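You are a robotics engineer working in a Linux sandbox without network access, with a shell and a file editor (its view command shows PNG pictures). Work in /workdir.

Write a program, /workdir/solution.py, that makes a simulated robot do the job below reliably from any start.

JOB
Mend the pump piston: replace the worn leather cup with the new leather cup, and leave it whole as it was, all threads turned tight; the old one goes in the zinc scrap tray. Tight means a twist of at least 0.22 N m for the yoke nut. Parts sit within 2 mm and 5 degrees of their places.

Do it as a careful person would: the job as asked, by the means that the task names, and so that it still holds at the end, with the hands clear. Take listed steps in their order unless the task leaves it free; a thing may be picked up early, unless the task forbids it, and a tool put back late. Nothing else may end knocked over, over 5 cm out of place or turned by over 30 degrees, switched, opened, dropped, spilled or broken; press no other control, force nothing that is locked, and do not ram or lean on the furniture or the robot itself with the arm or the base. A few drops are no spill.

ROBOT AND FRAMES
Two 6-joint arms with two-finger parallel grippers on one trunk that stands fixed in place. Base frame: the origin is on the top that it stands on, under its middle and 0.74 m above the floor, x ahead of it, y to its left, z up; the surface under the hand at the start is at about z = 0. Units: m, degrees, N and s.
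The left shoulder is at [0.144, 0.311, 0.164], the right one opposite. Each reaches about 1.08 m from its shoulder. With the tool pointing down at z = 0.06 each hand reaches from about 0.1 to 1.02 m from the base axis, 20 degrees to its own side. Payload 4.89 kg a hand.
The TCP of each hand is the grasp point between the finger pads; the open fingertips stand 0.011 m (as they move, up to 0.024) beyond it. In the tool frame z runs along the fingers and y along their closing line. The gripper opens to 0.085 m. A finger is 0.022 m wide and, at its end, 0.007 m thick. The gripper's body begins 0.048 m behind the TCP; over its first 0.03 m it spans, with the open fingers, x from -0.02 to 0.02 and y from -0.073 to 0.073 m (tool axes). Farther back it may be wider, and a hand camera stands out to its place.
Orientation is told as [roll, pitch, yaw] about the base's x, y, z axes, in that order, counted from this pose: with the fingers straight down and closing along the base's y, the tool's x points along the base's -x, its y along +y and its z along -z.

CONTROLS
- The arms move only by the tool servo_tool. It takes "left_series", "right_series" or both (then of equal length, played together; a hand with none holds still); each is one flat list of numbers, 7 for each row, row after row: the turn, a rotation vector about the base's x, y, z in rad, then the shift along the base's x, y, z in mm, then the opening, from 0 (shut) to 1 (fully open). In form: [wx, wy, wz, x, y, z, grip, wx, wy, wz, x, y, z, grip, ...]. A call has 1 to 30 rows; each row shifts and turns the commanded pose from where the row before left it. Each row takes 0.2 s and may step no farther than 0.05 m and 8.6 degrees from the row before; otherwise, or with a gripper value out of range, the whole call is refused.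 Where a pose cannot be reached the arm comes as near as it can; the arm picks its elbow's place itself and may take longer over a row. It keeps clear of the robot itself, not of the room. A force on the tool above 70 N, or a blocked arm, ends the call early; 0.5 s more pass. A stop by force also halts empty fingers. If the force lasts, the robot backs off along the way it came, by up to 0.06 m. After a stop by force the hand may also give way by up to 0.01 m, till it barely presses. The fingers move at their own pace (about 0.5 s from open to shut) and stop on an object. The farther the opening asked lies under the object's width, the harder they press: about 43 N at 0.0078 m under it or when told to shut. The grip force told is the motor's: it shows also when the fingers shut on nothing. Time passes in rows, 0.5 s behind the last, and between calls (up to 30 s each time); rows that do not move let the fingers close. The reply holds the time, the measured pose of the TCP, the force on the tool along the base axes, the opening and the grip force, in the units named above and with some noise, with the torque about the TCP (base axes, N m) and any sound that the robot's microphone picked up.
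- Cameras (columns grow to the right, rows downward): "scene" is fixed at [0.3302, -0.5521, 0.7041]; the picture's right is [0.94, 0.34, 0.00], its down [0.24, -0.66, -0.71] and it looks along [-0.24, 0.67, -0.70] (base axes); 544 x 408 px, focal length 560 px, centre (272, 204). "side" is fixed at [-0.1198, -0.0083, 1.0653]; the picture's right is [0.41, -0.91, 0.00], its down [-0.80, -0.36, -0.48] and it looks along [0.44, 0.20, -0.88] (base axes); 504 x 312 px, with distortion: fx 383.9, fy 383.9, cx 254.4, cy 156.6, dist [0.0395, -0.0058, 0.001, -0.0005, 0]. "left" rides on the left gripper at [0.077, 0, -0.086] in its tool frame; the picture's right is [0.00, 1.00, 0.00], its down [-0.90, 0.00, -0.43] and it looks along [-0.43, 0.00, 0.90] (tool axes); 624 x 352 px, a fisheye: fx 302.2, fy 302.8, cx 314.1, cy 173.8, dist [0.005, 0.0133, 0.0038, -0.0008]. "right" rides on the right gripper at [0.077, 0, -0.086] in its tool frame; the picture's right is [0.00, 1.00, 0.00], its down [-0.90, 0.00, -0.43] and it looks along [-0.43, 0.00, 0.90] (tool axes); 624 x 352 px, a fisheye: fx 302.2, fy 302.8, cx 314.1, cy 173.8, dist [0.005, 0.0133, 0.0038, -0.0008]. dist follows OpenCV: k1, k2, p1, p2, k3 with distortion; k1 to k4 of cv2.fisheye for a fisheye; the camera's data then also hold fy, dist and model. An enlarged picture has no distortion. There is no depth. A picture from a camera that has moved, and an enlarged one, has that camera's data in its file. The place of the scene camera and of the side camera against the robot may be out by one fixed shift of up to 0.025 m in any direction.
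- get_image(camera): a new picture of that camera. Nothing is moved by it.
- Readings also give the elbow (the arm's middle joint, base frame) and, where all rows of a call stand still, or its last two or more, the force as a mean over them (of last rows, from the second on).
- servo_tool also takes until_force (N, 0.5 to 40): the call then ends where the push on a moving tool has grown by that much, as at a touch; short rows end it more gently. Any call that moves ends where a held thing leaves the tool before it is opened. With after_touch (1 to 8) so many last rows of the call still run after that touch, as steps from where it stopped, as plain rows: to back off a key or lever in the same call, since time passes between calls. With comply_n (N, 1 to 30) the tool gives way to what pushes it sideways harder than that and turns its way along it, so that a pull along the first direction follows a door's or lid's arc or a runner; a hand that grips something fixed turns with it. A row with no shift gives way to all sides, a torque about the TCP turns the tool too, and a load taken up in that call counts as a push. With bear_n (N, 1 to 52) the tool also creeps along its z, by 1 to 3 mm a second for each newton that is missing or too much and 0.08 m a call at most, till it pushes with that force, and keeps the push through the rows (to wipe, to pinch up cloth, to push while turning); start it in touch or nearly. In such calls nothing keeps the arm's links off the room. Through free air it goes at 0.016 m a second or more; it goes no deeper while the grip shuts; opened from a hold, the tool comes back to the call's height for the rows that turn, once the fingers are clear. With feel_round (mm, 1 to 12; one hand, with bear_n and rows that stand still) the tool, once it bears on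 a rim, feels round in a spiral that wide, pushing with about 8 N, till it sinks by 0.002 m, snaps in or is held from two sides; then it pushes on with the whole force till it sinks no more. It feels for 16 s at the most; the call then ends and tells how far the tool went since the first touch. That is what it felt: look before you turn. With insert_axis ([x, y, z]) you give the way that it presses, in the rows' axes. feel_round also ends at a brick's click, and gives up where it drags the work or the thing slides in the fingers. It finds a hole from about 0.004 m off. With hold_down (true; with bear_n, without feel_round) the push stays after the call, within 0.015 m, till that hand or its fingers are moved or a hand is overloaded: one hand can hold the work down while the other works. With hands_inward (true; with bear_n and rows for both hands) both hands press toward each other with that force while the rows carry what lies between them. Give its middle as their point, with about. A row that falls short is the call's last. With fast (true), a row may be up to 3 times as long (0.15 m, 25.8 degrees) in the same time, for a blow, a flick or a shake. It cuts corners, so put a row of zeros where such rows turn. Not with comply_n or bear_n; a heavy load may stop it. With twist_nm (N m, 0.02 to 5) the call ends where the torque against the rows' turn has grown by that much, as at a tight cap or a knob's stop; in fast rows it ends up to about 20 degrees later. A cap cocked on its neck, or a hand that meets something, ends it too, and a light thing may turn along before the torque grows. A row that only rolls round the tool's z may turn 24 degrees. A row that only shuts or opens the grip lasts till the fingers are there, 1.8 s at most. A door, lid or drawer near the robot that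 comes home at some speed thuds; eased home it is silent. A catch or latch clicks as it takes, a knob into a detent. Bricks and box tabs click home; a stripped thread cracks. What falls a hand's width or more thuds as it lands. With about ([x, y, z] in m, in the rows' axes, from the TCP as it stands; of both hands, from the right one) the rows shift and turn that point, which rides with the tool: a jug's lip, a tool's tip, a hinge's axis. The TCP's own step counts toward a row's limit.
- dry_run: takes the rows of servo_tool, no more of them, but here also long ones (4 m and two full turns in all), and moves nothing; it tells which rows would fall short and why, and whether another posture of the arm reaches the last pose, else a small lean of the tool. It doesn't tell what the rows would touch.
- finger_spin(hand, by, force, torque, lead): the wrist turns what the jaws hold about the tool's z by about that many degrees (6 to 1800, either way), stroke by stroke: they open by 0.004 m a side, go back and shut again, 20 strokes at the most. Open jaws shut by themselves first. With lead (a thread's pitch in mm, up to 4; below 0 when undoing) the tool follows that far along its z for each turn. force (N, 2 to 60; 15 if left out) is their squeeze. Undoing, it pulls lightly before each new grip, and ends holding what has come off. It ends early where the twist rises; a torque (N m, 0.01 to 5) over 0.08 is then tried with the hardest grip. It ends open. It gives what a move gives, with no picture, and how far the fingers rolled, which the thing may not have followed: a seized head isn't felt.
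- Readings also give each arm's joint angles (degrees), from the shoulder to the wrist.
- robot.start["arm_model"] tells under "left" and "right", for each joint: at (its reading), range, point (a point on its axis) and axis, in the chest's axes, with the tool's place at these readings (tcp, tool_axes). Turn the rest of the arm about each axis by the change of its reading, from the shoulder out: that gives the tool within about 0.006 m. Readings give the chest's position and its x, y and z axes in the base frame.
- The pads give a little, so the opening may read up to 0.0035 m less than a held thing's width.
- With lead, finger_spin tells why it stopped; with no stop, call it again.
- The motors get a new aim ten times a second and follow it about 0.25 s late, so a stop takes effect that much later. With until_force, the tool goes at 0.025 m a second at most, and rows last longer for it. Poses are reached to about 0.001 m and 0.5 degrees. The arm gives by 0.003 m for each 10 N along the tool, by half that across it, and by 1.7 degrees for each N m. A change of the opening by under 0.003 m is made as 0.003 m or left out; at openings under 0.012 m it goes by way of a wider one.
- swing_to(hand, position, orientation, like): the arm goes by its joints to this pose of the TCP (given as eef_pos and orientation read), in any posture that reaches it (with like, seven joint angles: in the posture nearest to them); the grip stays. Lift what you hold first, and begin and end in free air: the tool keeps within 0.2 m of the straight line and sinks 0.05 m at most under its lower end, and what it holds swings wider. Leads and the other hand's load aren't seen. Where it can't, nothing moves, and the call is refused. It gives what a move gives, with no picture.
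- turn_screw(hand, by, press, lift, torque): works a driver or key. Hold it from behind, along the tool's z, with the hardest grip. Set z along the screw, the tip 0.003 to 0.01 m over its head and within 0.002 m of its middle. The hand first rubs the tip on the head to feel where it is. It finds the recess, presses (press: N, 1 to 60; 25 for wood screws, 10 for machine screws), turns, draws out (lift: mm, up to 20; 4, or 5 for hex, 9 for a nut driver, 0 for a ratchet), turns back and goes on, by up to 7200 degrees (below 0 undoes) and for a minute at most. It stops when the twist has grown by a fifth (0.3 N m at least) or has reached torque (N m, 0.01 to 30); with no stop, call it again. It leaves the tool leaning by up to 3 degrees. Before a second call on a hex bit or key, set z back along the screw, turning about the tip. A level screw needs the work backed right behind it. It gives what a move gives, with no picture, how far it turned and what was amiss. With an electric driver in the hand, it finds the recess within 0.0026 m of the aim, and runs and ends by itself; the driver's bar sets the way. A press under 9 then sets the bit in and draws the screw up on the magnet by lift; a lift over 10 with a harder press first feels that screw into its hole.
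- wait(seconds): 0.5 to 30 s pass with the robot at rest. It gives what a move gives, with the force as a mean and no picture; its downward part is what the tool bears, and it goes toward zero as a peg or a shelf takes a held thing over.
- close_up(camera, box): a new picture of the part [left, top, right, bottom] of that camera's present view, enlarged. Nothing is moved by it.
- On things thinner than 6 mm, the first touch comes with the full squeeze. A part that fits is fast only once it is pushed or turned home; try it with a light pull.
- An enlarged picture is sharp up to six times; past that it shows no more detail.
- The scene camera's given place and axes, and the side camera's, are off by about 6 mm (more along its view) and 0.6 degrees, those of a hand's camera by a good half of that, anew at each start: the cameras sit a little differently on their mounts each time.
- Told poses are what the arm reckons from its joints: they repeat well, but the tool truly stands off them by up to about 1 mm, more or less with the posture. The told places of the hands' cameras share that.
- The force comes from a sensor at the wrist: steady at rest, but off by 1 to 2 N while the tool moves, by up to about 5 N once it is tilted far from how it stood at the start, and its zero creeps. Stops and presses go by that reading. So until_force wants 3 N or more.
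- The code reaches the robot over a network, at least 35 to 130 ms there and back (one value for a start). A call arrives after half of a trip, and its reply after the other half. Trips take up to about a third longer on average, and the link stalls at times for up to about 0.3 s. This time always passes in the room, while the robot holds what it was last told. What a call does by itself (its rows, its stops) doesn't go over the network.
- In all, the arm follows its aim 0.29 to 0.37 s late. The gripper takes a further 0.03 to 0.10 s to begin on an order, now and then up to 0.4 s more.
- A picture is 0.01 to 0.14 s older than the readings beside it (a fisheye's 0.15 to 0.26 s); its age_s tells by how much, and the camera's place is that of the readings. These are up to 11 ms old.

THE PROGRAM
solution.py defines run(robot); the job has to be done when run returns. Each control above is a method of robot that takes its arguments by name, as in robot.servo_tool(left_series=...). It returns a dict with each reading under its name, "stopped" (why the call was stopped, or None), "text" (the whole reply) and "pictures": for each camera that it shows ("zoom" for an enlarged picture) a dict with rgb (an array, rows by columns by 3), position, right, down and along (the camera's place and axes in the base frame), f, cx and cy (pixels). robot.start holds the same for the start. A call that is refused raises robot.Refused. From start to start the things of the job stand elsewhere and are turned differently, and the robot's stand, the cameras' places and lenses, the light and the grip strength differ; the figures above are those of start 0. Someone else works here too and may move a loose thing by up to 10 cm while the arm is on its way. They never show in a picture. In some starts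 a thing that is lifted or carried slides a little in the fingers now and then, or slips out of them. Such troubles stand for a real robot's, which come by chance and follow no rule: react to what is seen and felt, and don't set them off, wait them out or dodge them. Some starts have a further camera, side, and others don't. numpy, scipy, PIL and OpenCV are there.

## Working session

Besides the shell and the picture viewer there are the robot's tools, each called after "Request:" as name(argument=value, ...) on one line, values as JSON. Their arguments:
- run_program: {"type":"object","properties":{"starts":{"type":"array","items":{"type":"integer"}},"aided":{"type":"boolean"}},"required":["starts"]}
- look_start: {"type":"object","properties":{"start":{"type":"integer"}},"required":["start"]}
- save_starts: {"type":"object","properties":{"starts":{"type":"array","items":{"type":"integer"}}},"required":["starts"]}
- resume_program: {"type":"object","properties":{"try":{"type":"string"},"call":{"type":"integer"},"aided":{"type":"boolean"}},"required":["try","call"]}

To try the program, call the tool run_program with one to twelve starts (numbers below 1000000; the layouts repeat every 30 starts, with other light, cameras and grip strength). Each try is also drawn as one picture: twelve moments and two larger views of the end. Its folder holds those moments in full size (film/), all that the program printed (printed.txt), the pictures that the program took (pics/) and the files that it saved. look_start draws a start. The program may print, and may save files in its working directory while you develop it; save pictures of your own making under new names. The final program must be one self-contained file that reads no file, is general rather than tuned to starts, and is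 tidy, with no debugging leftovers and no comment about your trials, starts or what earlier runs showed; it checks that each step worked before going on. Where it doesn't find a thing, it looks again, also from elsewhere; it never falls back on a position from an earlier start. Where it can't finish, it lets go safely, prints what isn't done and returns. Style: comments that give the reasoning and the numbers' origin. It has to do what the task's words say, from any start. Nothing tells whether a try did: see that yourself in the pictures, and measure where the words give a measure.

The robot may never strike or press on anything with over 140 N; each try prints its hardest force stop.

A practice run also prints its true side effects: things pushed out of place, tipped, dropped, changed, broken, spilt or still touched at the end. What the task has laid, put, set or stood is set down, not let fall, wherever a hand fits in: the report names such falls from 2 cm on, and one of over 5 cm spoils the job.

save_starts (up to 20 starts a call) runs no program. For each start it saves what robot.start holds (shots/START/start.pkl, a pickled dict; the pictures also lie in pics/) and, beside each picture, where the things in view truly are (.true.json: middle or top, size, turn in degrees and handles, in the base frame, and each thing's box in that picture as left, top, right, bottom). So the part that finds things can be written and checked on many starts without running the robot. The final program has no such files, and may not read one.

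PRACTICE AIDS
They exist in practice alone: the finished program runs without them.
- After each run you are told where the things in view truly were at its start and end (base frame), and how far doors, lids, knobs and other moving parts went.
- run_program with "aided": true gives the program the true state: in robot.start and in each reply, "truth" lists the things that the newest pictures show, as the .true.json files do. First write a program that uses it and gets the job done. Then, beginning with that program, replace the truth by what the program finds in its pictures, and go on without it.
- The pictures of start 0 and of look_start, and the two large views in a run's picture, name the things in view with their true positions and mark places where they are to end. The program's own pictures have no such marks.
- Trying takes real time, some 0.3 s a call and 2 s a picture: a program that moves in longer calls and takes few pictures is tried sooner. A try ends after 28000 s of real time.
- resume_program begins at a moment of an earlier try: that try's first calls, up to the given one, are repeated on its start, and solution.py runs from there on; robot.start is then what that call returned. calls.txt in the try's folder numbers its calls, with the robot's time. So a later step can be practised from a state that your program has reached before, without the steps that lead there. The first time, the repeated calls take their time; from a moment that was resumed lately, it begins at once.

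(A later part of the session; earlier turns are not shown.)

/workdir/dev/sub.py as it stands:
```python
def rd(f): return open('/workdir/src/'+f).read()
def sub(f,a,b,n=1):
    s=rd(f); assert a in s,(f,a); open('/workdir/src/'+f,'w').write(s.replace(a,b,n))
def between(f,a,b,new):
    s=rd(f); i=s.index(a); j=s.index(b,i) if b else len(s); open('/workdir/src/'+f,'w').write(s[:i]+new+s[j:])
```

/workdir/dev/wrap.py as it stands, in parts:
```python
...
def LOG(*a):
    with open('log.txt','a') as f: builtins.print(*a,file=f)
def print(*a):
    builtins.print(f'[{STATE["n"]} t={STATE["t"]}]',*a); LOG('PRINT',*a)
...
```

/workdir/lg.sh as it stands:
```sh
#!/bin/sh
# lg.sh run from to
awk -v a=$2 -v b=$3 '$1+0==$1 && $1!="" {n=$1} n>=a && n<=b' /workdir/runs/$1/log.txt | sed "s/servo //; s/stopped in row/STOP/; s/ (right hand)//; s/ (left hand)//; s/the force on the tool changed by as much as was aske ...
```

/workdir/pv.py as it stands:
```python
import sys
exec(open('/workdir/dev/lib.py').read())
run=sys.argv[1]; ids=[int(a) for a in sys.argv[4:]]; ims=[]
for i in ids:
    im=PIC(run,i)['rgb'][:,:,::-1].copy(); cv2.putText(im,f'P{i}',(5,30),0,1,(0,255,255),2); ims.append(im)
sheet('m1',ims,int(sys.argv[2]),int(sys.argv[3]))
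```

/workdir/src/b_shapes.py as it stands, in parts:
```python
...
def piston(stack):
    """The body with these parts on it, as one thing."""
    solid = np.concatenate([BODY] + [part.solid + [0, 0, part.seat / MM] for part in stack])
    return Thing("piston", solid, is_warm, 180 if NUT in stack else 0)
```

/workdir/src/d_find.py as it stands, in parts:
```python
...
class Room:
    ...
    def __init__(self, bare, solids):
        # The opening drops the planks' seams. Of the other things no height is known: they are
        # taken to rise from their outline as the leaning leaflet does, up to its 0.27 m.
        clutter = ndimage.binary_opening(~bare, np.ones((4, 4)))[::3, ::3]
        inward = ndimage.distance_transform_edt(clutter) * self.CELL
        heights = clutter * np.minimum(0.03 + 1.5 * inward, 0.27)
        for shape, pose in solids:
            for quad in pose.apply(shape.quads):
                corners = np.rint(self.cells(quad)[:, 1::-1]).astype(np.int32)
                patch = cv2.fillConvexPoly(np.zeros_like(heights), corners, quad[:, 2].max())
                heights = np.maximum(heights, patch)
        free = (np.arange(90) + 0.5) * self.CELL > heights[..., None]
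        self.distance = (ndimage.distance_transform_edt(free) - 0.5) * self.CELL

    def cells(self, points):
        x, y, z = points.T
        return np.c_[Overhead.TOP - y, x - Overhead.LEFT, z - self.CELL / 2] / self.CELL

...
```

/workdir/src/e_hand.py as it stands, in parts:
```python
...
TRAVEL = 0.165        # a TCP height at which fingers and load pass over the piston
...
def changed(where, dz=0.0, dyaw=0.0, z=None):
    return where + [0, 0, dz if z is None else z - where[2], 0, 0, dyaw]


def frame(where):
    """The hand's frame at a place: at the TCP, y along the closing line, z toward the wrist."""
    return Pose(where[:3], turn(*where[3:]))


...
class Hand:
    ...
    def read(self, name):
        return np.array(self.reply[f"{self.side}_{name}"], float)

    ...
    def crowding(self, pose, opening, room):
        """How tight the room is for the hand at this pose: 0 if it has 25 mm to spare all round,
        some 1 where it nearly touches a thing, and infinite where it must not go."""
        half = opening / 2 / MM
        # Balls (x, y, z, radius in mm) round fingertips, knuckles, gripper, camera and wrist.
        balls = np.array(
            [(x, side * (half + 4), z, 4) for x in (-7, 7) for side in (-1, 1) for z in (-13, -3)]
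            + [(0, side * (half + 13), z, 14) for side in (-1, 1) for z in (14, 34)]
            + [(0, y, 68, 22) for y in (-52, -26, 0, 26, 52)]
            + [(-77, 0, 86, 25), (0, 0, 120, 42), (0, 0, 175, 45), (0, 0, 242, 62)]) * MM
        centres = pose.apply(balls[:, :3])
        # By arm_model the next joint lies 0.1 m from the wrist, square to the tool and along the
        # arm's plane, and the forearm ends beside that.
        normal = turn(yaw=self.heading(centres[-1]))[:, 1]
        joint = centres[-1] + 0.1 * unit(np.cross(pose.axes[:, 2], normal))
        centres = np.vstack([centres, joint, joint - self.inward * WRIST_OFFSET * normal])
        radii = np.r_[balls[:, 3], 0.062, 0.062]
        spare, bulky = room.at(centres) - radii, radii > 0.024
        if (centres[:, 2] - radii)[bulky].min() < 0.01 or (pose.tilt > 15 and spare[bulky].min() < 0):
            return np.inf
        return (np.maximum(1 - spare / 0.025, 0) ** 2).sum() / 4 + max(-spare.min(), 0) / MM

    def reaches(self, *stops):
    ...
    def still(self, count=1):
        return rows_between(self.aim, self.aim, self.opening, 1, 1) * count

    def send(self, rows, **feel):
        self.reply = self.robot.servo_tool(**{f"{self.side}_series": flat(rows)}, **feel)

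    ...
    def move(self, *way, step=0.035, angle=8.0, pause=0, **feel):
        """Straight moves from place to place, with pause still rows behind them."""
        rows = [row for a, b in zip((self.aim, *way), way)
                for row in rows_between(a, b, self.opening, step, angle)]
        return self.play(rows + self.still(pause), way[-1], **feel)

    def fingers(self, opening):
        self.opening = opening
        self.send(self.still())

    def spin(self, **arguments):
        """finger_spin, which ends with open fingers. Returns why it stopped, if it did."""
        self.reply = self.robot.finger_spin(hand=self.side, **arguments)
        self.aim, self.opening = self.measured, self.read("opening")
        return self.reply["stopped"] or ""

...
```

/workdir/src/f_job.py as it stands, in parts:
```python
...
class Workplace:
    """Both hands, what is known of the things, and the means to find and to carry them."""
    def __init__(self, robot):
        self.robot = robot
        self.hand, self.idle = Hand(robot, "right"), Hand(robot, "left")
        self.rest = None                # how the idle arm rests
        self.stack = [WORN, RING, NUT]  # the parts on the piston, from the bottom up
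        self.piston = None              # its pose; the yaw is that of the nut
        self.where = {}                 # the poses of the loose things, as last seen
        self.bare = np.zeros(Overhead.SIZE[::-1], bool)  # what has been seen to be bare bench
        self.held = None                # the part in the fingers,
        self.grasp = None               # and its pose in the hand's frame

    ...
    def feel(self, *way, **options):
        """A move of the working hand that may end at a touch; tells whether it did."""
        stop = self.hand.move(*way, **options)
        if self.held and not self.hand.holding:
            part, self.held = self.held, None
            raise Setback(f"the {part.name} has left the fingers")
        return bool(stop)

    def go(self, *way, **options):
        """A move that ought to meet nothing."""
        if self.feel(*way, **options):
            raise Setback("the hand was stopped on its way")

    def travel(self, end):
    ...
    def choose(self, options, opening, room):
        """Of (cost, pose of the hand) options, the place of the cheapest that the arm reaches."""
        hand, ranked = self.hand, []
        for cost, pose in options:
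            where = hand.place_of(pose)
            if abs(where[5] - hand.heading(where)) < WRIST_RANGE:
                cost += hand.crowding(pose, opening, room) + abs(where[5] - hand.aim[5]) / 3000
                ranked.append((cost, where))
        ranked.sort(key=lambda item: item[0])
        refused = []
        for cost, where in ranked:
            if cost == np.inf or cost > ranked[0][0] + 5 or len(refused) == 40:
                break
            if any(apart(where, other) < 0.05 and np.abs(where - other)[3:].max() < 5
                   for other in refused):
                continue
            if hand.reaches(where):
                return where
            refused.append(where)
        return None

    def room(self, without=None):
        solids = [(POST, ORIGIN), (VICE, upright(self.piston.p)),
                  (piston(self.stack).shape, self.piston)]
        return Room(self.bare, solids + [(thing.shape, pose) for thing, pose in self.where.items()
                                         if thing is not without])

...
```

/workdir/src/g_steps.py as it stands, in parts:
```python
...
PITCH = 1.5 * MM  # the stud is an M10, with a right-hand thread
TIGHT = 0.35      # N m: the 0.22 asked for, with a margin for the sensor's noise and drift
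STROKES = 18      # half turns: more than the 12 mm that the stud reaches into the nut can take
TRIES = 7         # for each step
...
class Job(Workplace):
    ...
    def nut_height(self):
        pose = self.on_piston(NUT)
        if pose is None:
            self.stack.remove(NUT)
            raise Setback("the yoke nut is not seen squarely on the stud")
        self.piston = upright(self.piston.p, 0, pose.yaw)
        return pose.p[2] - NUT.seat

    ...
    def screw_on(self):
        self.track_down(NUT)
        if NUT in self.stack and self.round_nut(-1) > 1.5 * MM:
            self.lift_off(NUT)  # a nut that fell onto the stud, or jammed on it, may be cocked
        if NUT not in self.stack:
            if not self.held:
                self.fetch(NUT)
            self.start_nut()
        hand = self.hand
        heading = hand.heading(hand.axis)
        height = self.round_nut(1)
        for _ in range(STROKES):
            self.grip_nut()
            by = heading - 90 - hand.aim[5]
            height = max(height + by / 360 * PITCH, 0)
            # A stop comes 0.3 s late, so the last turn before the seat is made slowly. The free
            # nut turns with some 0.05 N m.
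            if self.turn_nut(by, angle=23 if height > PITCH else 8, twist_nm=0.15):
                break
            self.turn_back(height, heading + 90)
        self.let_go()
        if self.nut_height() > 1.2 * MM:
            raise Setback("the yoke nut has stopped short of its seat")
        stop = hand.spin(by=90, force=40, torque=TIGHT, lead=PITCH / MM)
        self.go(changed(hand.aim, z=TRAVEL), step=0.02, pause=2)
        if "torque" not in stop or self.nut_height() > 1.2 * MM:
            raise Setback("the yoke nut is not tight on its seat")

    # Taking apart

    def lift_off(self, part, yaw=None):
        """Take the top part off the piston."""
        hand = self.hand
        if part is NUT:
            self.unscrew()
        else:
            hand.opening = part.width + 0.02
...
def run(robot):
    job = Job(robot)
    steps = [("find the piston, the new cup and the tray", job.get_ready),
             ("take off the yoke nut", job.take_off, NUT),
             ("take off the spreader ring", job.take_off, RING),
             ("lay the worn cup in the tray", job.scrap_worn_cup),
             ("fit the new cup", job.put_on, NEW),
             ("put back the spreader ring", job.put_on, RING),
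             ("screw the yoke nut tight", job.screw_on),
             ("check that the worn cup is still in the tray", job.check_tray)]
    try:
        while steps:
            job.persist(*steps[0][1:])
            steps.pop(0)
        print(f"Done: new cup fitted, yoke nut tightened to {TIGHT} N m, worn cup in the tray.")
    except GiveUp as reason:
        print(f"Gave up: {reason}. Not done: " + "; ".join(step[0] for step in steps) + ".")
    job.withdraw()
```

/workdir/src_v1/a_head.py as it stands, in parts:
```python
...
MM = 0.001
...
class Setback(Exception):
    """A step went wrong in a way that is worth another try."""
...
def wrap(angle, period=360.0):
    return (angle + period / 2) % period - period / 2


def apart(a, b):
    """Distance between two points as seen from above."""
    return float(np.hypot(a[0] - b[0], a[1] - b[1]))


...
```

View /workdir/pics/m1.png

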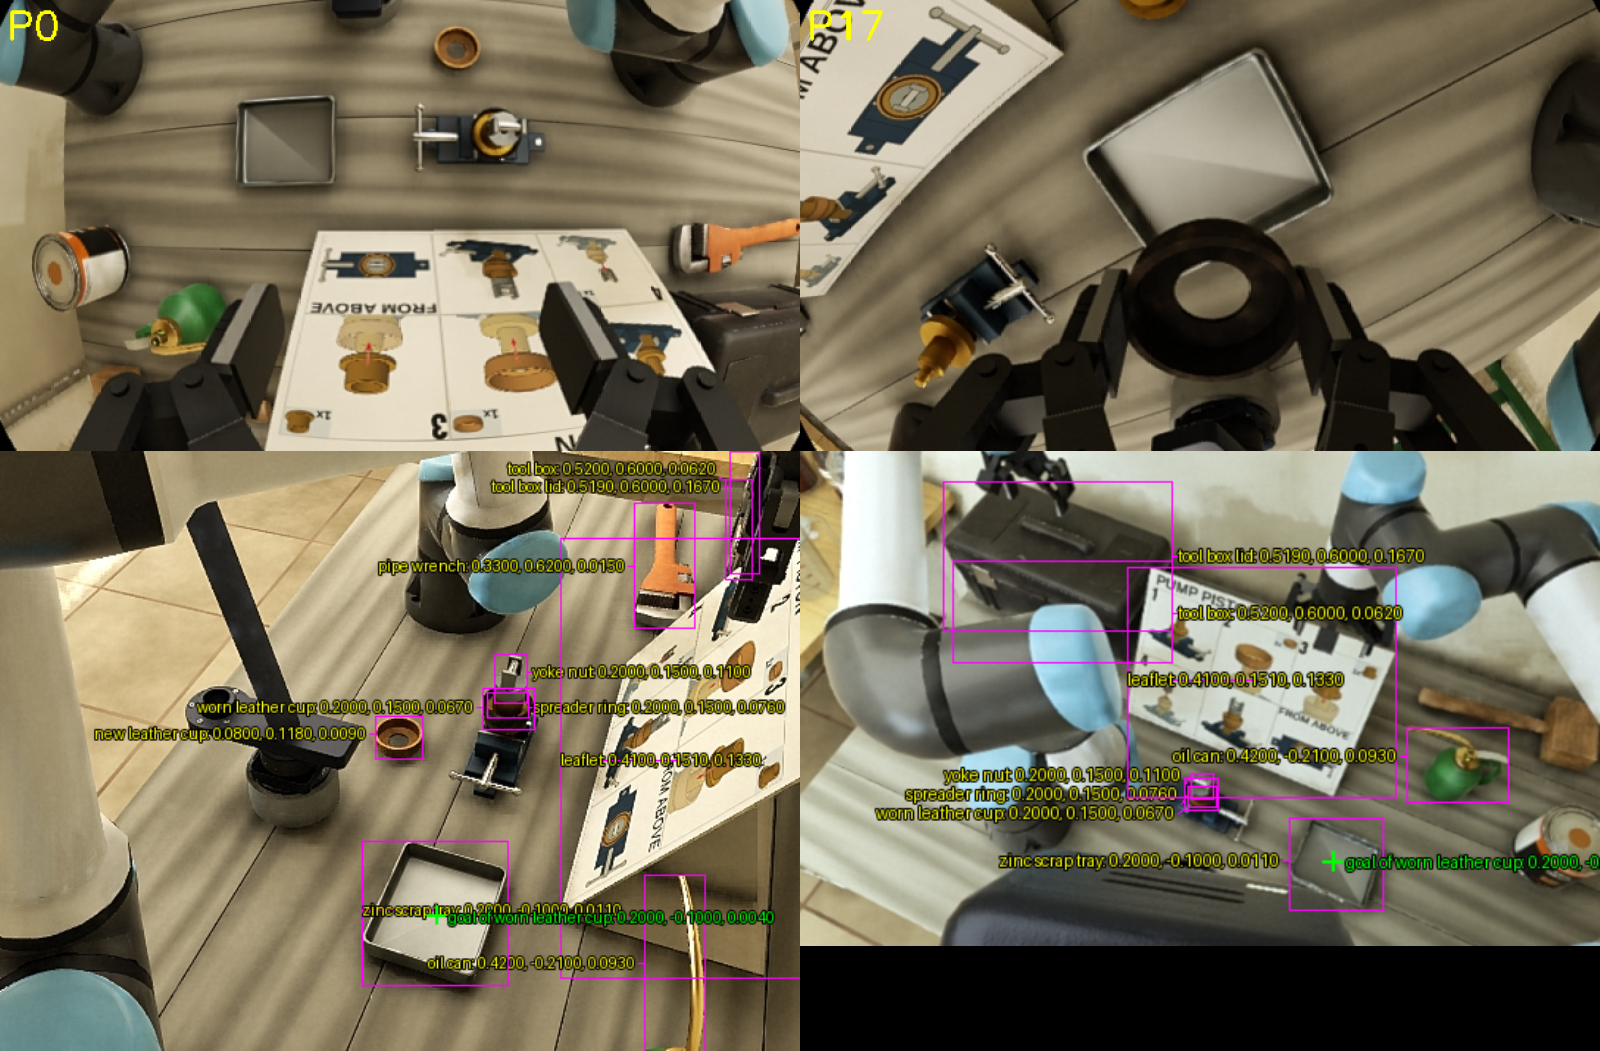

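```bash
cd /workdir && cat > /tmp/ed.py <<'E'
exec(open('/workdir/dev/sub.py').read())
sub('d_find.py','''        heights = clutter * np''','''        self.outward = ndimage.distance_transform_edt(~clutter) * self.CELL
        heights = clutter * np''')
open('/workdir/src/d_find.py','w').write(rd('d_find.py').rstrip('\n')+'''

    def beside(self, points):
        """The distance from each point to the nearest thing of unknown shape, as seen from above."""
        return ndimage.map_coordinates(self.outward, self.cells(points).T[:2], mode="nearest")

''') if False else None
s=rd('d_find.py').rstrip('\n')+'''

    def beside(self, points):
        """As seen from above, each point's distance to the nearest thing of unknown shape."""
        return ndimage.map_coordinates(self.outward, self.cells(points).T[:2], order=1, mode="nearest")

'''
open('/workdir/src/d_find.py','w').write(s)
sub('e_hand.py','''        return (np.maximum(1 - spare / 0.025, 0) ** 2).sum() / 4 + max(-spare.min(), 0) / MM
''','''        # Other things may stick out over their outline, like a spout: keep the wide parts away.
        overhang = np.maximum(1 - room.beside(centres[12:18]) / 0.12, 0) ** 2 @ [1, 0, 0, 0, 1, 2]
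        return ((np.maximum(1 - spare / 0.025, 0) ** 2).sum() + overhang) / 4 + max(-spare.min(), 0) / MM
''')
sub('f_job.py','''        self.held = None                # the part''','''        self.blocked = []               # places at which the hand has met something
        self.held = None                # the part''')
sub('f_job.py','''        if self.feel(*way, **options):
            raise''','''        if self.feel(*way, **options):
            self.blocked.append(self.hand.aim)
            raise''')
sub('f_job.py','''                ranked.append((cost, where))''','''                cost += sum(alike(where, other, 50) for other in self.blocked)
                ranked.append((cost, where))''')
sub('f_job.py','''            if any(apart(where, other) < 0.05 and np.abs(where - other)[3:].max() < 5
                   for other in refused):''','''            if any(alike(where, other, 5) for other in refused):''')
sub('e_hand.py','''def frame(where):''','''def alike(a, b, angle):
    """Whether two places lie over much the same spot and differ by less than this angle."""
    return apart(a, b) < 0.05 and np.abs(a - b)[3:].max() < angle


def frame(where):''')
sub('g_steps.py','''TIGHT = 0.35      # N m: the 0.22 asked for, with a margin for the sensor's noise and drift
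''','''# A twist (N m) stops at its first peak, of which the nut keeps some 70 %: twice the 0.22 asked for
# leaves a margin. A weak grip slips before that, and has to prove the lesser twist instead.
TWISTS = (0.5, 0.5, 0.5, 0.35, 0.35)
''')
between('g_steps.py','''        stop = hand.spin(by=90''','''    # Taking apart''','''        self.tighten()
        self.go(changed(hand.aim, z=TRAVEL), step=0.02)

    def tighten(self):
        """Twist the seated nut until it is seen to stand a further twist without turning."""
        for count, twist in enumerate(TWISTS):
            before = self.piston.yaw
            stop = self.hand.spin(by=60, force=60, torque=twist, lead=PITCH / MM)
            seated = self.nut_height() < 1.2 * MM
            if count and seated and "torque" in stop and abs(wrap(self.piston.yaw - before, 180)) < 3:
                return
        raise Setback("the yoke nut is not tight on its seat")

''')
sub('g_steps.py','''print(f"Done: new cup fitted, yoke nut tightened to {TIGHT} N m, worn cup in the tray.")''','''print("Done: new cup fitted, ring and nut back on and tight, worn cup in the tray.")''')
E
python /tmp/ed.py; cat > dev/tort.py <<'E'

# dev only: let parts fall in odd ways, to practise the recovery
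_feel=Workplace.feel
_T={'done':{}}
def _tfeel(self,*way,**o):
    r=_feel(self,*way,**o)
    if 'rng' not in _T: _T['rng']=np.random.default_rng(int(np.asarray(self.robot.start['pictures']['right']['rgb']).sum())+SEED)
    g=_T['rng']; part=self.held
    if part and o.get('until_force') in (20,40) and not _T['done'].get((part.name,o['until_force'])) and len(_T['done'])<9:
        _T['done'][(part.name,o['until_force'])]=1
        if o['until_force']==40: _T['done'][(part.name,20)]=1
        if part.name in DROP:
            h=self.hand; d=g.normal(size=2); d=d/np.linalg.norm(d)*g.uniform(0.005,0.06)
            tilt=g.uniform(-1,1)*TILT
            h.move(h.aim+[d[0],d[1],g.uniform(0,0.03),0,tilt,0]); LOG('!!!! DROP',part.name,d.round(3),round(tilt))
            keep=h.opening; h.fingers(0.085); h.send(h.still(4)); h.fingers(keep); h.move(h.aim*[1,1,1,0,0,1])
            return _feel(self,h.aim)
    return r
Workplace.feel=_tfeel
E
cat > dev/tp.py <<'E'
SEED=1; TILT=15; DROP=('yoke nut','spreader ring','worn leather cup','new leather cup')
E
./mk.sh dev/tp.py dev/tort.py
```

```text
1570 solution.py
```

Request:
run_program(starts=[14,15,16,17,19,30,37,43], aided=true)

```text
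start 14: the program ran to its end; ended at 968 s after 392 calls; force stops 0; side effects: none; picture: runs/020_start14/film.png
truly, at the start (base frame, m): new leather cup middle [0.147, 0.228, 0.009], turned -57.0 degrees; spreader ring middle [0.3, 0.15, 0.076], turned -90.0 degrees; yoke nut middle [0.3, 0.15, 0.11], turned -90.0 degrees; worn leather cup middle [0.3, 0.15, 0.067], turned -90.0 degrees; scrap top [0.3, -0.1, 0.004], turned -90.0 degrees; tool box lid middle [0.619, 0.6, 0.167], turned to -0.0 degrees (shut 0.0, open 105.0); pipe wrench middle [0.43, 0.62, 0.015], turned -84.0 degrees; tool box middle [0.62, 0.6, 0.062], turned -92.0 degrees; leaflet middle [0.609, 0.152, 0.133], turned -95.0 degrees; oil can middle [0.52, -0.21, 0.093], turned -75.0 degrees; zinc scrap tray middle [0.3, -0.1, 0.011], turned -90.0 degrees
truly, at the end (base frame, m): new leather cup middle [0.147, 0.228, 0.009], turned -57.0 degrees; spreader ring middle [0.406, 0.182, 0.021], turned 19.0 degrees; yoke nut middle [0.2, 0.13, 0.02], turned -120.0 degrees; worn leather cup middle [0.299, 0.15, 0.067], turned -90.0 degrees; scrap top [0.3, -0.1, 0.004], turned -90.0 degrees; leaflet middle [0.609, 0.152, 0.133], turned -95.0 degrees; zinc scrap tray middle [0.3, -0.1, 0.011], turned -90.0 degrees; oil can middle [0.52, -0.21, 0.093], turned -75.0 degrees
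truly, parts that move: tool box lid turns from 0 (shut) to 105 (open) degrees: -0 at the start, -0 to -0 on the way, -0 at the end
[89 t=180.1] Setback: the yoke nut has left the fingers.
[114 t=276.5] Setback: the yoke nut has left the fingers.
[167 t=415.2] Setback: the yoke nut has left the fingers.
[189 t=498.7] Setback: the yoke nut has left the fingers.
[250 t=657.2] Setback: the spreader ring has left the fingers.
[279 t=713.2] Setback: the hand was stopped on its way.
[296 t=746.4] Setback: the hand was stopped on its way.
[345 t=851.4] Setback: the hand was stopped on its way.
[360 t=891.9] Setback: the hand was stopped on its way.
[375 t=928.0] Setback: the hand was stopped on its way.
[390 t=963.8] Setback: the hand was stopped on its way.
[390 t=963.8] Gave up: the hand was stopped on its way. Not done: take off the spreader ring; lay the worn cup in the tray; fit the new cup; put back the spreader ring; screw the yoke nut tight; check that the worn cup is still in the tray.
cpu 459 robot 967.9

start 15: the program ran to its end; ended at 971 s after 469 calls; force stops 0; side effects: none; picture: runs/020_start15/film.png
truly, at the start (base frame, m): new leather cup middle [0.215, -0.103, 0.009], turned 21.0 degrees; spreader ring middle [0.3, -0.05, 0.076], turned -90.0 degrees; yoke nut middle [0.3, -0.05, 0.11], turned -90.0 degrees; worn leather cup middle [0.3, -0.05, 0.067], turned -90.0 degrees; scrap top [0.3, -0.3, 0.004], turned -90.0 degrees; leaflet middle [0.575, -0.033, 0.133], turned -92.0 degrees; oil can middle [0.52, -0.41, 0.093], turned -75.0 degrees; wood varnish tin middle [0.46, -0.62, 0.059], turned -90.0 degrees; tool box lid middle [0.619, 0.4, 0.167], turned to -0.0 degrees (shut 0.0, open 105.0); wooden mallet middle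 [0.69, -0.5, 0.03], turned -86.0 degrees
truly, at the end (base frame, m): new leather cup middle [0.3, -0.05, 0.067], turned -38.0 degrees; spreader ring middle [0.3, -0.05, 0.076], turned -48.0 degrees; yoke nut middle [0.3, -0.05, 0.11], turned -82.0 degrees; worn leather cup middle [0.297, -0.297, 0.013], turned -52.0 degrees; scrap top [0.3, -0.3, 0.004], turned -90.0 degrees; leaflet middle [0.579, -0.034, 0.133], turned -93.0 degrees; tool box lid middle [0.619, 0.4, 0.167], turned to -0.0 degrees (shut 0.0, open 105.0)
truly, parts that move: tool box lid turns from 0 (shut) to 105 (open) degrees: -0 at the start, -0 to -0 on the way, -0 at the end
[89 t=174.2] Setback: the yoke nut has left the fingers.
[178 t=428.3] Setback: the spreader ring has left the fingers.
[290 t=621.1] Setback: the worn leather cup has left the fingers.
[319 t=664.8] Setback: the new leather cup is no longer where it was.
[342 t=701.0] Setback: the new leather cup has left the fingers.
[467 t=968.5] Done: new cup fitted, ring and nut back on and tight, worn cup in the tray.
cpu 294 robot 971.4

start 16: the program ran to its end; ended at 780 s after 182 calls; force stops 0; side effects: none; picture: runs/020_start16/film.png
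truly, at the start (base frame, m): new leather cup middle [0.229, 0.258, 0.009], turned -141.0 degrees; spreader ring middle [0.3, 0.1, 0.076], turned -90.0 degrees; yoke nut middle [0.3, 0.1, 0.11], turned -90.0 degrees; worn leather cup middle [0.3, 0.1, 0.067], turned -90.0 degrees; scrap top [0.3, -0.15, 0.004], turned -90.0 degrees; tool box lid middle [0.619, 0.55, 0.167], turned to -0.0 degrees (shut 0.0, open 105.0); leaflet middle [0.59, 0.102, 0.133], turned -102.0 degrees; tool box middle [0.62, 0.55, 0.062], turned -92.0 degrees; oil can middle [0.52, -0.26, 0.093], turned -75.0 degrees; pipe wrench middle [0.43, 0.57, 0.015], turned -84.0 degrees; zinc scrap tray middle [0.3, -0.15, 0.011], turned -90.0 degrees
truly, at the end (base frame, m): new leather cup middle [0.229, 0.258, 0.009], turned -141.0 degrees; spreader ring middle [0.3, 0.1, 0.076], turned -90.0 degrees; yoke nut middle [0.23, 0.058, 0.015], turned -152.0 degrees; worn leather cup middle [0.3, 0.1, 0.067], turned -90.0 degrees; scrap top [0.3, -0.15, 0.004], turned -90.0 degrees; zinc scrap tray middle [0.3, -0.15, 0.011], turned -90.0 degrees; leaflet middle [0.59, 0.102, 0.133], turned -102.0 degrees
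truly, parts that move: tool box lid turns from 0 (shut) to 105 (open) degrees: -0 at the start, -0 to -0 on the way, -0 at the end
[89 t=186.2] Setback: the yoke nut has left the fingers.
[105 t=308.3] Setback: the hand was stopped on its way.
[120 t=404.7] Setback: the hand was stopped on its way.
[135 t=497.5] Setback: the hand was stopped on its way.
[150 t=588.8] Setback: the hand was stopped on its way.
[165 t=681.2] Setback: the hand was stopped on its way.
[180 t=777.9] Setback: the hand was stopped on its way.
[180 t=777.9] Gave up: the hand was stopped on its way. Not done: take off the yoke nut; take off the spreader ring; lay the worn cup in the tray; fit the new cup; put back the spreader ring; screw the yoke nut tight; check that the worn cup is still in the tray.
cpu 539 robot 780.0

start 17: the program ran to its end; ended at 408 s after 615 calls; force stops 0; side effects: none; picture: runs/020_start17/film.png
truly, at the start (base frame, m): new leather cup middle [0.276, 0.16, 0.009], turned -96.0 degrees; spreader ring middle [0.2, 0.0, 0.076], turned -90.0 degrees; yoke nut middle [0.2, 0.0, 0.11], turned -90.0 degrees; worn leather cup middle [0.2, 0.0, 0.067], turned -90.0 degrees; scrap top [0.2, -0.25, 0.004], turned -90.0 degrees; leaflet middle [0.517, -0.029, 0.133], turned -91.0 degrees; tool box lid middle [0.519, 0.45, 0.167], turned to -0.0 degrees (shut 0.0, open 105.0); oil can middle [0.42, -0.36, 0.093], turned -75.0 degrees; wooden mallet middle [0.59, -0.45, 0.03], turned -86.0 degrees; wood varnish tin middle [0.36, -0.57, 0.059], turned -90.0 degrees; tool box middle [0.52, 0.45, 0.062], turned -92.0 degrees
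truly, at the end (base frame, m): new leather cup middle [0.276, 0.16, 0.009], turned -96.0 degrees; spreader ring middle [0.098, -0.051, 0.014], turned -100.0 degrees; yoke nut middle [0.071, -0.093, 0.02], turned 51.0 degrees; worn leather cup middle [0.201, 0.0, 0.067], turned -90.0 degrees; scrap top [0.2, -0.25, 0.004], turned -90.0 degrees
truly, parts that move: tool box lid turns from 0 (shut) to 105 (open) degrees: -0 at the start, -0 to -0 on the way, -0 at the end
[85 t=171.4] Setback: the yoke nut has left the fingers.
[105 t=204.2] Setback: the spreader ring has left the fingers.
[193 t=255.8] Setback: no arm reaches the place.
[263 t=280.1] Setback: no arm reaches the place.
[333 t=305.1] Setback: no arm reaches the place.
[403 t=329.8] Setback: no arm reaches the place.
[473 t=355.0] Setback: no arm reaches the place.
[543 t=380.4] Setback: no arm reaches the place.
[613 t=405.4] Setback: no arm reaches the place.
[613 t=405.4] Gave up: no arm reaches the place. Not done: lay the worn cup in the tray; fit the new cup; put back the spreader ring; screw the yoke nut tight; check that the worn cup is still in the tray.
cpu 88 robot 408.3

start 19: the program ran to its end; ended at 1977 s after 694 calls; force stops 0; side effects: none; picture: runs/020_start19/film.png
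truly, at the start (base frame, m): new leather cup middle [0.313, 0.125, 0.009], turned 177.0 degrees; spreader ring middle [0.25, -0.05, 0.076], turned -90.0 degrees; yoke nut middle [0.25, -0.05, 0.11], turned -90.0 degrees; worn leather cup middle [0.25, -0.05, 0.067], turned -90.0 degrees; scrap top [0.25, -0.3, 0.004], turned -90.0 degrees; oil can middle [0.47, -0.41, 0.093], turned -75.0 degrees; leaflet middle [0.494, -0.077, 0.133], turned -86.0 degrees; wooden mallet middle [0.64, -0.5, 0.03], turned -86.0 degrees; wood varnish tin middle [0.41, -0.62, 0.059], turned -90.0 degrees; tool box lid middle [0.569, 0.4, 0.167], turned to -0.0 degrees (shut 0.0, open 105.0)
truly, at the end (base frame, m): new leather cup middle [0.249, -0.05, 0.067], turned 177.0 degrees; spreader ring middle [0.25, -0.05, 0.076], turned -82.0 degrees; yoke nut middle [0.25, -0.05, 0.11], turned 97.0 degrees; worn leather cup middle [0.249, -0.3, 0.013], turned -90.0 degrees; scrap top [0.25, -0.3, 0.004], turned -90.0 degrees; leaflet middle [0.494, -0.077, 0.133], turned -86.0 degrees
truly, parts that move: tool box lid turns from 0 (shut) to 105 (open) degrees: -0 at the start, -0 to -0 on the way, -0 at the end
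[86 t=175.9] Setback: the yoke nut has left the fingers.
[260 t=742.7] Setback: the yoke nut could not be stood up.
[359 t=1129.0] Setback: the yoke nut has left the fingers.
[444 t=1443.3] Setback: the yoke nut has left the fingers.
[482 t=1567.9] Setback: the yoke nut is no longer where it was.
[502 t=1607.5] Setback: the spreader ring has left the fingers.
[523 t=1637.1] Setback: the worn leather cup has left the fingers.
[564 t=1702.7] Setback: the new leather cup has left the fingers.
[692 t=1974.0] Done: new cup fitted, ring and nut back on and tight, worn cup in the tray.
cpu 1018 robot 1977.1

start 30: the program ran to its end; ended at 1901 s after 377 calls; force stops 1, the hardest at 70 N; side effects: none; picture: runs/020_start30/film.png
truly, at the start (base frame, m): new leather cup middle [0.08, 0.118, 0.009], turned 179.0 degrees; spreader ring middle [0.2, 0.15, 0.076], turned -90.0 degrees; yoke nut middle [0.2, 0.15, 0.11], turned -90.0 degrees; worn leather cup middle [0.2, 0.15, 0.067], turned -90.0 degrees; scrap top [0.2, -0.1, 0.004], turned -90.0 degrees; tool box lid middle [0.519, 0.6, 0.167], turned to -0.0 degrees (shut 0.0, open 105.0); leaflet middle [0.41, 0.151, 0.133], turned -90.0 degrees; pipe wrench middle [0.33, 0.62, 0.015], turned -84.0 degrees; tool box middle [0.52, 0.6, 0.062], turned -92.0 degrees; oil can middle [0.42, -0.21, 0.093], turned -75.0 degrees
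truly, at the end (base frame, m): new leather cup middle [0.032, 0.092, 0.009], turned -108.0 degrees; spreader ring middle [0.2, 0.15, 0.076], turned -90.0 degrees; yoke nut middle [0.001, 0.166, 0.018], turned 11.0 degrees; worn leather cup middle [0.2, 0.15, 0.067], turned -90.0 degrees; scrap top [0.2, -0.1, 0.004], turned -90.0 degrees; zinc scrap tray middle [0.2, -0.1, 0.011], turned -90.0 degrees; oil can middle [0.42, -0.21, 0.093], turned -75.0 degrees; leaflet middle [0.529, 0.151, 0.133], turned -70.0 degrees
truly, parts that move: tool box lid turns from 0 (shut) to 105 (open) degrees: -0 at the start, -0 to -0 on the way, -0 at the end
[89 t=177.1] Setback: the yoke nut has left the fingers.
[137 t=446.3] Setback: the yoke nut is no longer where it was.
[175 t=650.9] Setback: the yoke nut is no longer where it was.
[220 t=909.5] Setback: the hand was stopped on its way.
[273 t=1183.0] Setback: not found: yoke nut.
[324 t=1517.2] Setback: not found: yoke nut.
[375 t=1838.8] Setback: not found: yoke nut.
[375 t=1838.8] Gave up: not found: yoke nut. Not done: take off the yoke nut; take off the spreader ring; lay the worn cup in the tray; fit the new cup; put back the spreader ring; screw the yoke nut tight; check that the worn cup is still in the tray.
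cpu 1641 robot 1900.8

start 37: the program ran to its end; ended at 2159 s after 395 calls; force stops 0; side effects: none; picture: runs/020_start37/film.png
truly, at the start (base frame, m): new leather cup middle [0.197, 0.35, 0.009], turned -146.0 degrees; spreader ring middle [0.2, 0.1, 0.076], turned -90.0 degrees; yoke nut middle [0.2, 0.1, 0.11], turned -90.0 degrees; worn leather cup middle [0.2, 0.1, 0.067], turned -90.0 degrees; scrap top [0.2, -0.15, 0.004], turned -90.0 degrees; tool box lid middle [0.519, 0.55, 0.167], turned to -0.0 degrees (shut 0.0, open 105.0); tool box middle [0.52, 0.55, 0.062], turned -92.0 degrees; leaflet middle [0.487, 0.086, 0.133], turned -82.0 degrees; pipe wrench middle [0.33, 0.57, 0.015], turned -84.0 degrees; oil can middle [0.42, -0.26, 0.093], turned -75.0 degrees; zinc scrap tray middle [0.2, -0.15, 0.011], turned -90.0 degrees
truly, at the end (base frame, m): new leather cup middle [0.197, 0.35, 0.009], turned -146.0 degrees; spreader ring middle [0.201, 0.1, 0.076], turned -90.0 degrees; yoke nut middle [0.054, -0.05, 0.018], turned -179.0 degrees; worn leather cup middle [0.2, 0.1, 0.067], turned -90.0 degrees; scrap top [0.2, -0.15, 0.004], turned -90.0 degrees; zinc scrap tray middle [0.2, -0.15, 0.011], turned -90.0 degrees; leaflet middle [0.507, 0.088, 0.133], turned -77.0 degrees
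truly, parts that move: tool box lid turns from 0 (shut) to 105 (open) degrees: -0 at the start, -0 to -0 on the way, -0 at the end
[89 t=174.2] Setback: the yoke nut has left the fingers.
[143 t=555.3] Setback: not found: yoke nut.
[180 t=828.4] Setback: the yoke nut is no longer where it was.
[234 t=1099.0] Setback: not found: yoke nut.
[287 t=1437.9] Setback: not found: yoke nut.
[340 t=1778.7] Setback: not found: yoke nut.
[393 t=2098.7] Setback: not found: yoke nut.
[393 t=2098.7] Gave up: not found: yoke nut. Not done: take off the yoke nut; take off the spreader ring; lay the worn cup in the tray; fit the new cup; put back the spreader ring; screw the yoke nut tight; check that the worn cup is still in the tray.
cpu 1908 robot 2158.8

start 43: the program ran to its end; ended at 1368 s after 515 calls; force stops 0; side effects: none; picture: runs/020_start43/film.png
truly, at the start (base frame, m): new leather cup middle [0.321, 0.194, 0.009], turned -160.0 degrees; spreader ring middle [0.3, 0.05, 0.076], turned -90.0 degrees; yoke nut middle [0.3, 0.05, 0.11], turned -90.0 degrees; worn leather cup middle [0.3, 0.05, 0.067], turned -90.0 degrees; scrap top [0.3, -0.2, 0.004], turned -90.0 degrees; tool box lid middle [0.619, 0.5, 0.167], turned to -0.0 degrees (shut 0.0, open 105.0); oil can middle [0.52, -0.31, 0.093], turned -75.0 degrees; tool box middle [0.62, 0.5, 0.062], turned -92.0 degrees; leaflet middle [0.534, 0.045, 0.133], turned -90.0 degrees; wooden mallet middle [0.69, -0.4, 0.03], turned -86.0 degrees; pipe wrench middle [0.43, 0.52, 0.015], turned -84.0 degrees; wood varnish tin middle [0.46, -0.52, 0.059], turned -90.0 degrees; zinc scrap tray middle [0.3, -0.2, 0.011], turned -90.0 degrees
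truly, at the end (base frame, m): new leather cup middle [0.299, 0.05, 0.067], turned 118.0 degrees; spreader ring middle [0.3, 0.05, 0.076], turned -114.0 degrees; yoke nut middle [0.3, 0.05, 0.11], turned 94.0 degrees; worn leather cup middle [0.299, -0.198, 0.013], turned 81.0 degrees; scrap top [0.3, -0.2, 0.004], turned -90.0 degrees; leaflet middle [0.548, 0.045, 0.133], turned -88.0 degrees
truly, parts that move: tool box lid turns from 0 (shut) to 105 (open) degrees: -0 at the start, -0 to -0 on the way, -0 at the end
[90 t=180.1] Setback: the yoke nut has left the fingers.
[143 t=518.9] Setback: not found: yoke nut.
[160 t=665.3] Setback: the hand was stopped on its way.
[222 t=820.8] Setback: the spreader ring has left the fingers.
[241 t=849.7] Setback: the spreader ring has left the fingers.
[299 t=943.7] Setback: the worn leather cup has left the fingers.
[340 t=1006.0] Setback: the new leather cup has left the fingers.
[424 t=1154.5] Setback: the yoke nut has left the fingers.
[513 t=1365.0] Done: new cup fitted, ring and nut back on and tight, worn cup in the tray.
cpu 655 robot 1368.2
```

```bash
cd /workdir && ./lg.sh 020_start17 118 195 250 | sed 's/hand would fall short//; s/; short by/;/' | cut -c1-170 | awk 'NR<22 || /##|t=/ || NR%6==0'
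```

```text
118 dry left left : row 3,4 (row 3: the arm would meet the other arm; 0.03 m and 17.0 degrees; another posture of the arm reaches th
119 dry left left : row 2,3 (row 2: the arm would meet the other arm; 0.004 m and 1.0 degrees; another posture of the arm reaches th
120 dry left left : row 3,4 (row 3: the arm would meet the other arm; 0.005 m and 2.0 degrees; another posture of the arm reaches th
121 dry left left : row 2,3 (row 2: the arm would meet the other arm; 0.005 m and 1.0 degrees; another posture of the arm reaches th
122 dry left left : row 2,3 (row 2: the arm would meet the other arm; 0.004 m and 1.0 degrees; another posture of the arm reaches th
123 dry left left : row 2,3 (row 2: the arm would meet the other arm; 0.005 m and 1.0 degrees; another posture of the arm reaches th
    choose None
124 r t=215.7 7 [-95.0,174.2,0.0] g85  -> [404.8,-118.8,580.1] [-0.3,-0.1,24.9] F [-0.1,0.3,-0.4] T -0.02 85.3 0.0
125 dry left left : row 2,3 (row 2: the arm would meet the other arm; 0.25 m and 29.0 degrees; another posture of the arm reaches th
126 dry left left : row 2,3,4 (row 2: the arm would meet the other arm; 0.116 m and 55.0 degrees; another posture of the arm reache
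127 dry left left : row 2,3 (row 2: the arm would meet the other arm; 0.236 m and 27.0 degrees; another posture of the arm reaches t
128 dry left left : row 2,3,4 (row 2: the arm would meet the other arm; 0.122 m and 81.0 degrees; another posture of the arm reache
129 dry left left : row 2,3 (row 2: the arm would meet the other arm; 0.243 m and 15.0 degrees; another posture of the arm reaches t
130 dry left left : row 2,3,4 (row 2: the arm would meet the other arm; 0.119 m and 68.0 degrees; another posture of the arm reache
131 dry left left : row 2,3 (row 2: the arm would meet the other arm; 0.256 m and 51.0 degrees; another posture of the arm reaches t
132 dry left left : row 2,3,4 (row 2: the arm would meet the other arm; 0.112 m and 43.0 degrees; another posture of the arm reache
133 dry left left : row 2,3 (row 2: the arm would meet the other arm; 0.228 m and 45.0 degrees; another posture of the arm reaches t
134 dry left left : row 2,3 (row 2: the arm would meet the other arm; 0.261 m and 76.0 degrees; another posture of the arm reaches t
135 dry left left : row 2,3 (row 2: the arm would meet the other arm; 0.219 m and 63.0 degrees; another posture of the arm reaches t
    choose None
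136 r t=220.4 14 [-125.0,-428.1,-0.0] g85  -> [280.6,-547.0,579.6] [0.1,0.1,-60.1] F [-0.2,0.5,-0.3] T -0.02 85.3 0.1
139 dry left left : row 2,3 (row 2: the arm would meet the other arm; 0.153 m and 17.0 degrees; no clear posture reaches the last po
145 dry left left : row 2,3 (row 2: the arm would meet the other arm; 0.158 m and 32.0 degrees; no clear posture reaches the last po
148 l t=225.8 17 [-19.8,497.0,200.0] g85  -> [280.9,548.2,579.3] [-0.3,0.3,60.1] F [0.1,-0.4,0.2] T 0.0 84.8 0.0
## calibrate
150 r t=232.5 30 [-80.2,546.9,-301.9] g85  -> [200.0,-1.3,277.9] [0.1,-0.2,144.5] F [-0.2,0.4,0.5] T -0.01 85.3 0.1
151 r t=233.6 2 [0.0,0.0,-68.0] g85  -> [200.4,-1.0,209.9] [0.2,-0.1,144.5] F [-0.2,0.1,0.2] T -0.01 85.3 0.0
152 r t=234.9 3 [-0.1,0.2,0.0] g85  -> [200.4,-1.0,209.8] [0.1,-0.1,145.0] F [-0.1,0.0,0.6] T -0.01 85.3 0.0
154 r t=237.0 4 [-0.1,0.2,-44.9] g85  -> [199.7,-0.6,165.0] [0.1,-0.1,145.0] F [-0.1,0.5,0.6] T 0.0 85.3 0.0
156 r t=241.1 14 [0.1,0.1,0.0] g85  -> [199.8,-0.6,164.9] [-0.2,0.2,54.9] F [-0.4,0.1,0.3] T 0.0 85.3 0.1
158 r t=245.2 14 [0.1,0.1,0.0] g85  -> [199.8,-0.5,164.7] [0.1,0.1,-35.0] F [-0.4,0.7,0.2] T -0.01 85.3 0.1
160 r t=247.3 4 [0.1,0.1,45.1] g85  -> [199.8,-0.7,209.7] [0.0,0.1,-35.0] F [-0.3,-0.1,-0.7] T -0.03 85.3 0.1
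    calibrate axis [200.6,0.1,0.0] [0.0,0.0,-0.2] mount [-1.8,-1.7,1.6] [0.3,0.3,0.0]
167 dry right right : row 3 (row 3: the arm would meet the robot's body; 0.029 m and 0.0 degrees; no clear posture reaches the last po
172 l t=252.5 11 [219.8,-254.3,0.2] g85  -> [501.2,293.0,579.5] [0.2,0.2,0.0] F [-0.3,-0.2,0.5] T -0.01 84.8 0.0
178 dry right right : row 3 (row 3: the arm would meet the robot's body; 0.029 m and 0.0 degrees; no clear posture reaches the last po
183 l t=255.8 7 [-95.1,-174.1,0.1] g85  -> [404.9,119.5,580.2] [0.4,-0.1,-25.2] F [-0.1,-0.4,0.7] T 0.0 84.8 0.1
189 dry right right : row 3 (row 3: the arm would meet the robot's body; 0.029 m and 0.0 degrees; no clear posture reaches the last po
PRINT Setback: no arm reaches the place.
## back_off
194 r t=257.9 1 [0.0,0.0,0.0] g85 u25 -> [199.8,-0.6,209.6] [0.1,0.1,-35.0] F [-0.4,0.3,-0.7] T -0.03 85.3 0.1
## scrap_worn_cup
## track_down worn cup
195 r t=261.4 14 [205.3,-118.6,370.2] g85  -> [405.3,-119.8,579.7] [0.2,0.0,25.2] F [-0.6,0.6,-0.3] T -0.03 85.3 0.0
```

```bash
cd /workdir && ./lg.sh 020_start16 89 122 150 | grep -v "dry.*every row"; python pv.py 020_start16 4 400 13 17 18 19
```

```text
89 r t=186.2 1 [0.0,0.0,0.0] g24  -> [296.1,80.6,146.9] [-0.2,-0.1,142.4] F [1.0,0.8,1.3] T 0.0 24.0 0.2
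PRINT Setback: the yoke nut has left the fingers.
## back_off
90 r t=187.7 1 [0.0,0.0,18.3] g24 u25 -> [296.2,80.0,165.1] [-0.3,-0.1,142.4] F [-0.1,0.1,-0.1] T -0.01 24.0 0.0
## track_down yoke nut
91 r t=189.9 5 [4.0,20.0,-0.0] g85  -> [299.4,100.2,164.4] [-0.1,0.0,142.4] F [0.2,-0.4,0.3] T -0.01 85.2 0.1
## on_piston yoke nut
92 P11  right [223,106,403,286]
      TRUE yoke nut [0.23,0.058,0.015] -152.0 113 [-0.009,0.039]
    best_fit 0.32 [299.6,100.5,88.8] [-0.6,-0.4,4.1] tilt 1 n18
## survey yoke nut
94 r t=197.6 30 [0.2,-50.2,215.2] g85  -> [299.9,49.2,379.8] [0.2,19.9,-0.1] F [0.0,1.7,0.1] T 0.09 85.2 0.1
95 r t=198.6 1 [0.0,0.0,0.0] g85  -> [299.9,49.2,379.8] [0.2,19.9,0.0] F [0.6,1.9,0.0] T 0.1 85.2 0.2
96 P12 get_image right 
97 P13  right [419,202,499,282]
    best_fit 0.16 [428.2,308.3,-5.9] [0.0,0.0,100.4] tilt 0 n18
98 P14  right [275,87,355,167]
    best_fit 0.34 [228.1,58.5,0.1] [0.0,0.0,28.7] tilt 0 n18
99 P15  right [320,272,400,352]
    best_fit 0.29 [600.2,134.3,-2.7] [0.0,0.0,-45.8] tilt 0 n18
## look_for_fallen yoke nut 
100 P16  right [282,91,362,171]
    best_fit 0.64 [220.6,74.8,23.5] [-179.5,66.9,118.8] tilt 113 n1440
    has_colour yoke nut True [-0.06 -0.25]
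101 P17  right [286,236,366,316]
    best_fit 0.45 [453.6,70.7,28.8] [65.5,-3.0,80.0] tilt 66 n1440
102 P18  right [247,136,327,216]
    best_fit 0.63 [266.6,39.4,178.3] [88.8,-2.3,88.5] tilt 89 n1440
103 P19  right [312,134,392,214]
    best_fit 0.54 [296.2,95.9,122.3] [174.1,6.4,107.1] tilt 171 n1440
## fetch yoke nut
## pick_up yoke nut 
    choose (24,[224.0,68.0,29.0,0.0,20.0,118.0],np.float64(0.81))
105 r t=308.3 27 [-86.4,38.2,-289.8] g52  -> [213.2,87.0,319.3] [0.0,20.0,118.3] F [1.3,-0.4,0.3] T -0.05 52.5 0.1 right hand out of reach,approached 
PRINT Setback: the hand was stopped on its way.
## back_off
106 r t=309.4 1 [0.0,0.0,0.0] g52 u25 -> [213.3,87.1,319.4] [0.0,19.9,118.2] F [1.1,-0.3,0.1] T -0.04 52.5 0.0
## track_down yoke nut
107 r t=312.6 11 [86.7,13.2,-154.3] g85  -> [299.6,100.4,164.8] [0.1,-0.1,118.2] F [0.3,0.6,0.5] T 0.01 85.2 0.0
## on_piston yoke nut
108 P20  right [223,105,403,285]
    best_fit 0.34 [299.7,100.2,88.7] [-0.9,-0.2,15.7] tilt 1 n18
## survey yoke nut
110 r t=319.9 28 [0.1,-50.2,215.0] g85  -> [299.6,50.1,379.6] [0.2,19.9,0.2] F [0.3,1.4,0.1] T 0.07 85.2 0.0
111 P21 get_image right 
112 P22  right [420,203,500,283]
    best_fit 0.17 [426.0,306.7,3.2] [0.0,0.0,13.9] tilt 0 n18
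113 P23  right [273,87,353,167]
    best_fit 0.37 [229.2,60.7,2.6] [0.0,0.0,112.6] tilt 0 n18
114 P24  right [320,272,400,352]
    best_fit 0.29 [613.0,137.9,-3.6] [0.0,0.0,2.0] tilt 0 n18
## look_for_fallen yoke nut 
115 P25  right [282,90,362,170]
    best_fit 0.63 [220.6,74.8,23.2] [179.9,66.9,118.1] tilt 113 n1440
    has_colour yoke nut True [-0.05 -0.25]
116 P26  right [256,0,336,80]
    best_fit 0.35 [24.9,2.6,24.6] [118.1,22.6,102.4] tilt 116 n1440
117 P27  right [390,104,470,184]
    best_fit 0.37 [267.0,259.1,13.7] [90.9,24.4,-88.6] tilt 91 n1440
118 P28  right [311,135,391,215]
    best_fit 0.50 [294.7,98.2,130.0] [166.4,2.6,143.2] tilt 166 n1440
## fetch yoke nut
## pick_up yoke nut 
    choose (24,[224.0,68.0,29.0,0.0,-20.0,-62.0],np.float64(0.81))
120 r t=404.7 25 [-86.4,38.0,-290.0] g52  -> [214.0,87.6,319.8] [0.2,-19.9,-61.8] F [0.8,-1.2,0.8] T -0.01 52.5 0.0 right hand out of reach,approached
PRINT Setback: the hand was stopped on its way.
## back_off
121 r t=405.7 1 [0.0,0.0,0.0] g52 u25 -> [214.0,87.7,319.9] [0.2,-19.8,-61.8] F [0.7,-1.1,0.7] T 0.0 52.5 0.1
## track_down yoke nut
122 r t=409.4 13 [86.0,12.6,-154.8] g85  -> [299.8,100.1,164.2] [-0.1,-0.1,-47.6] F [0.4,0.2,0.5] T 0.01 85.2 0.0
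## on_piston yoke nut
```

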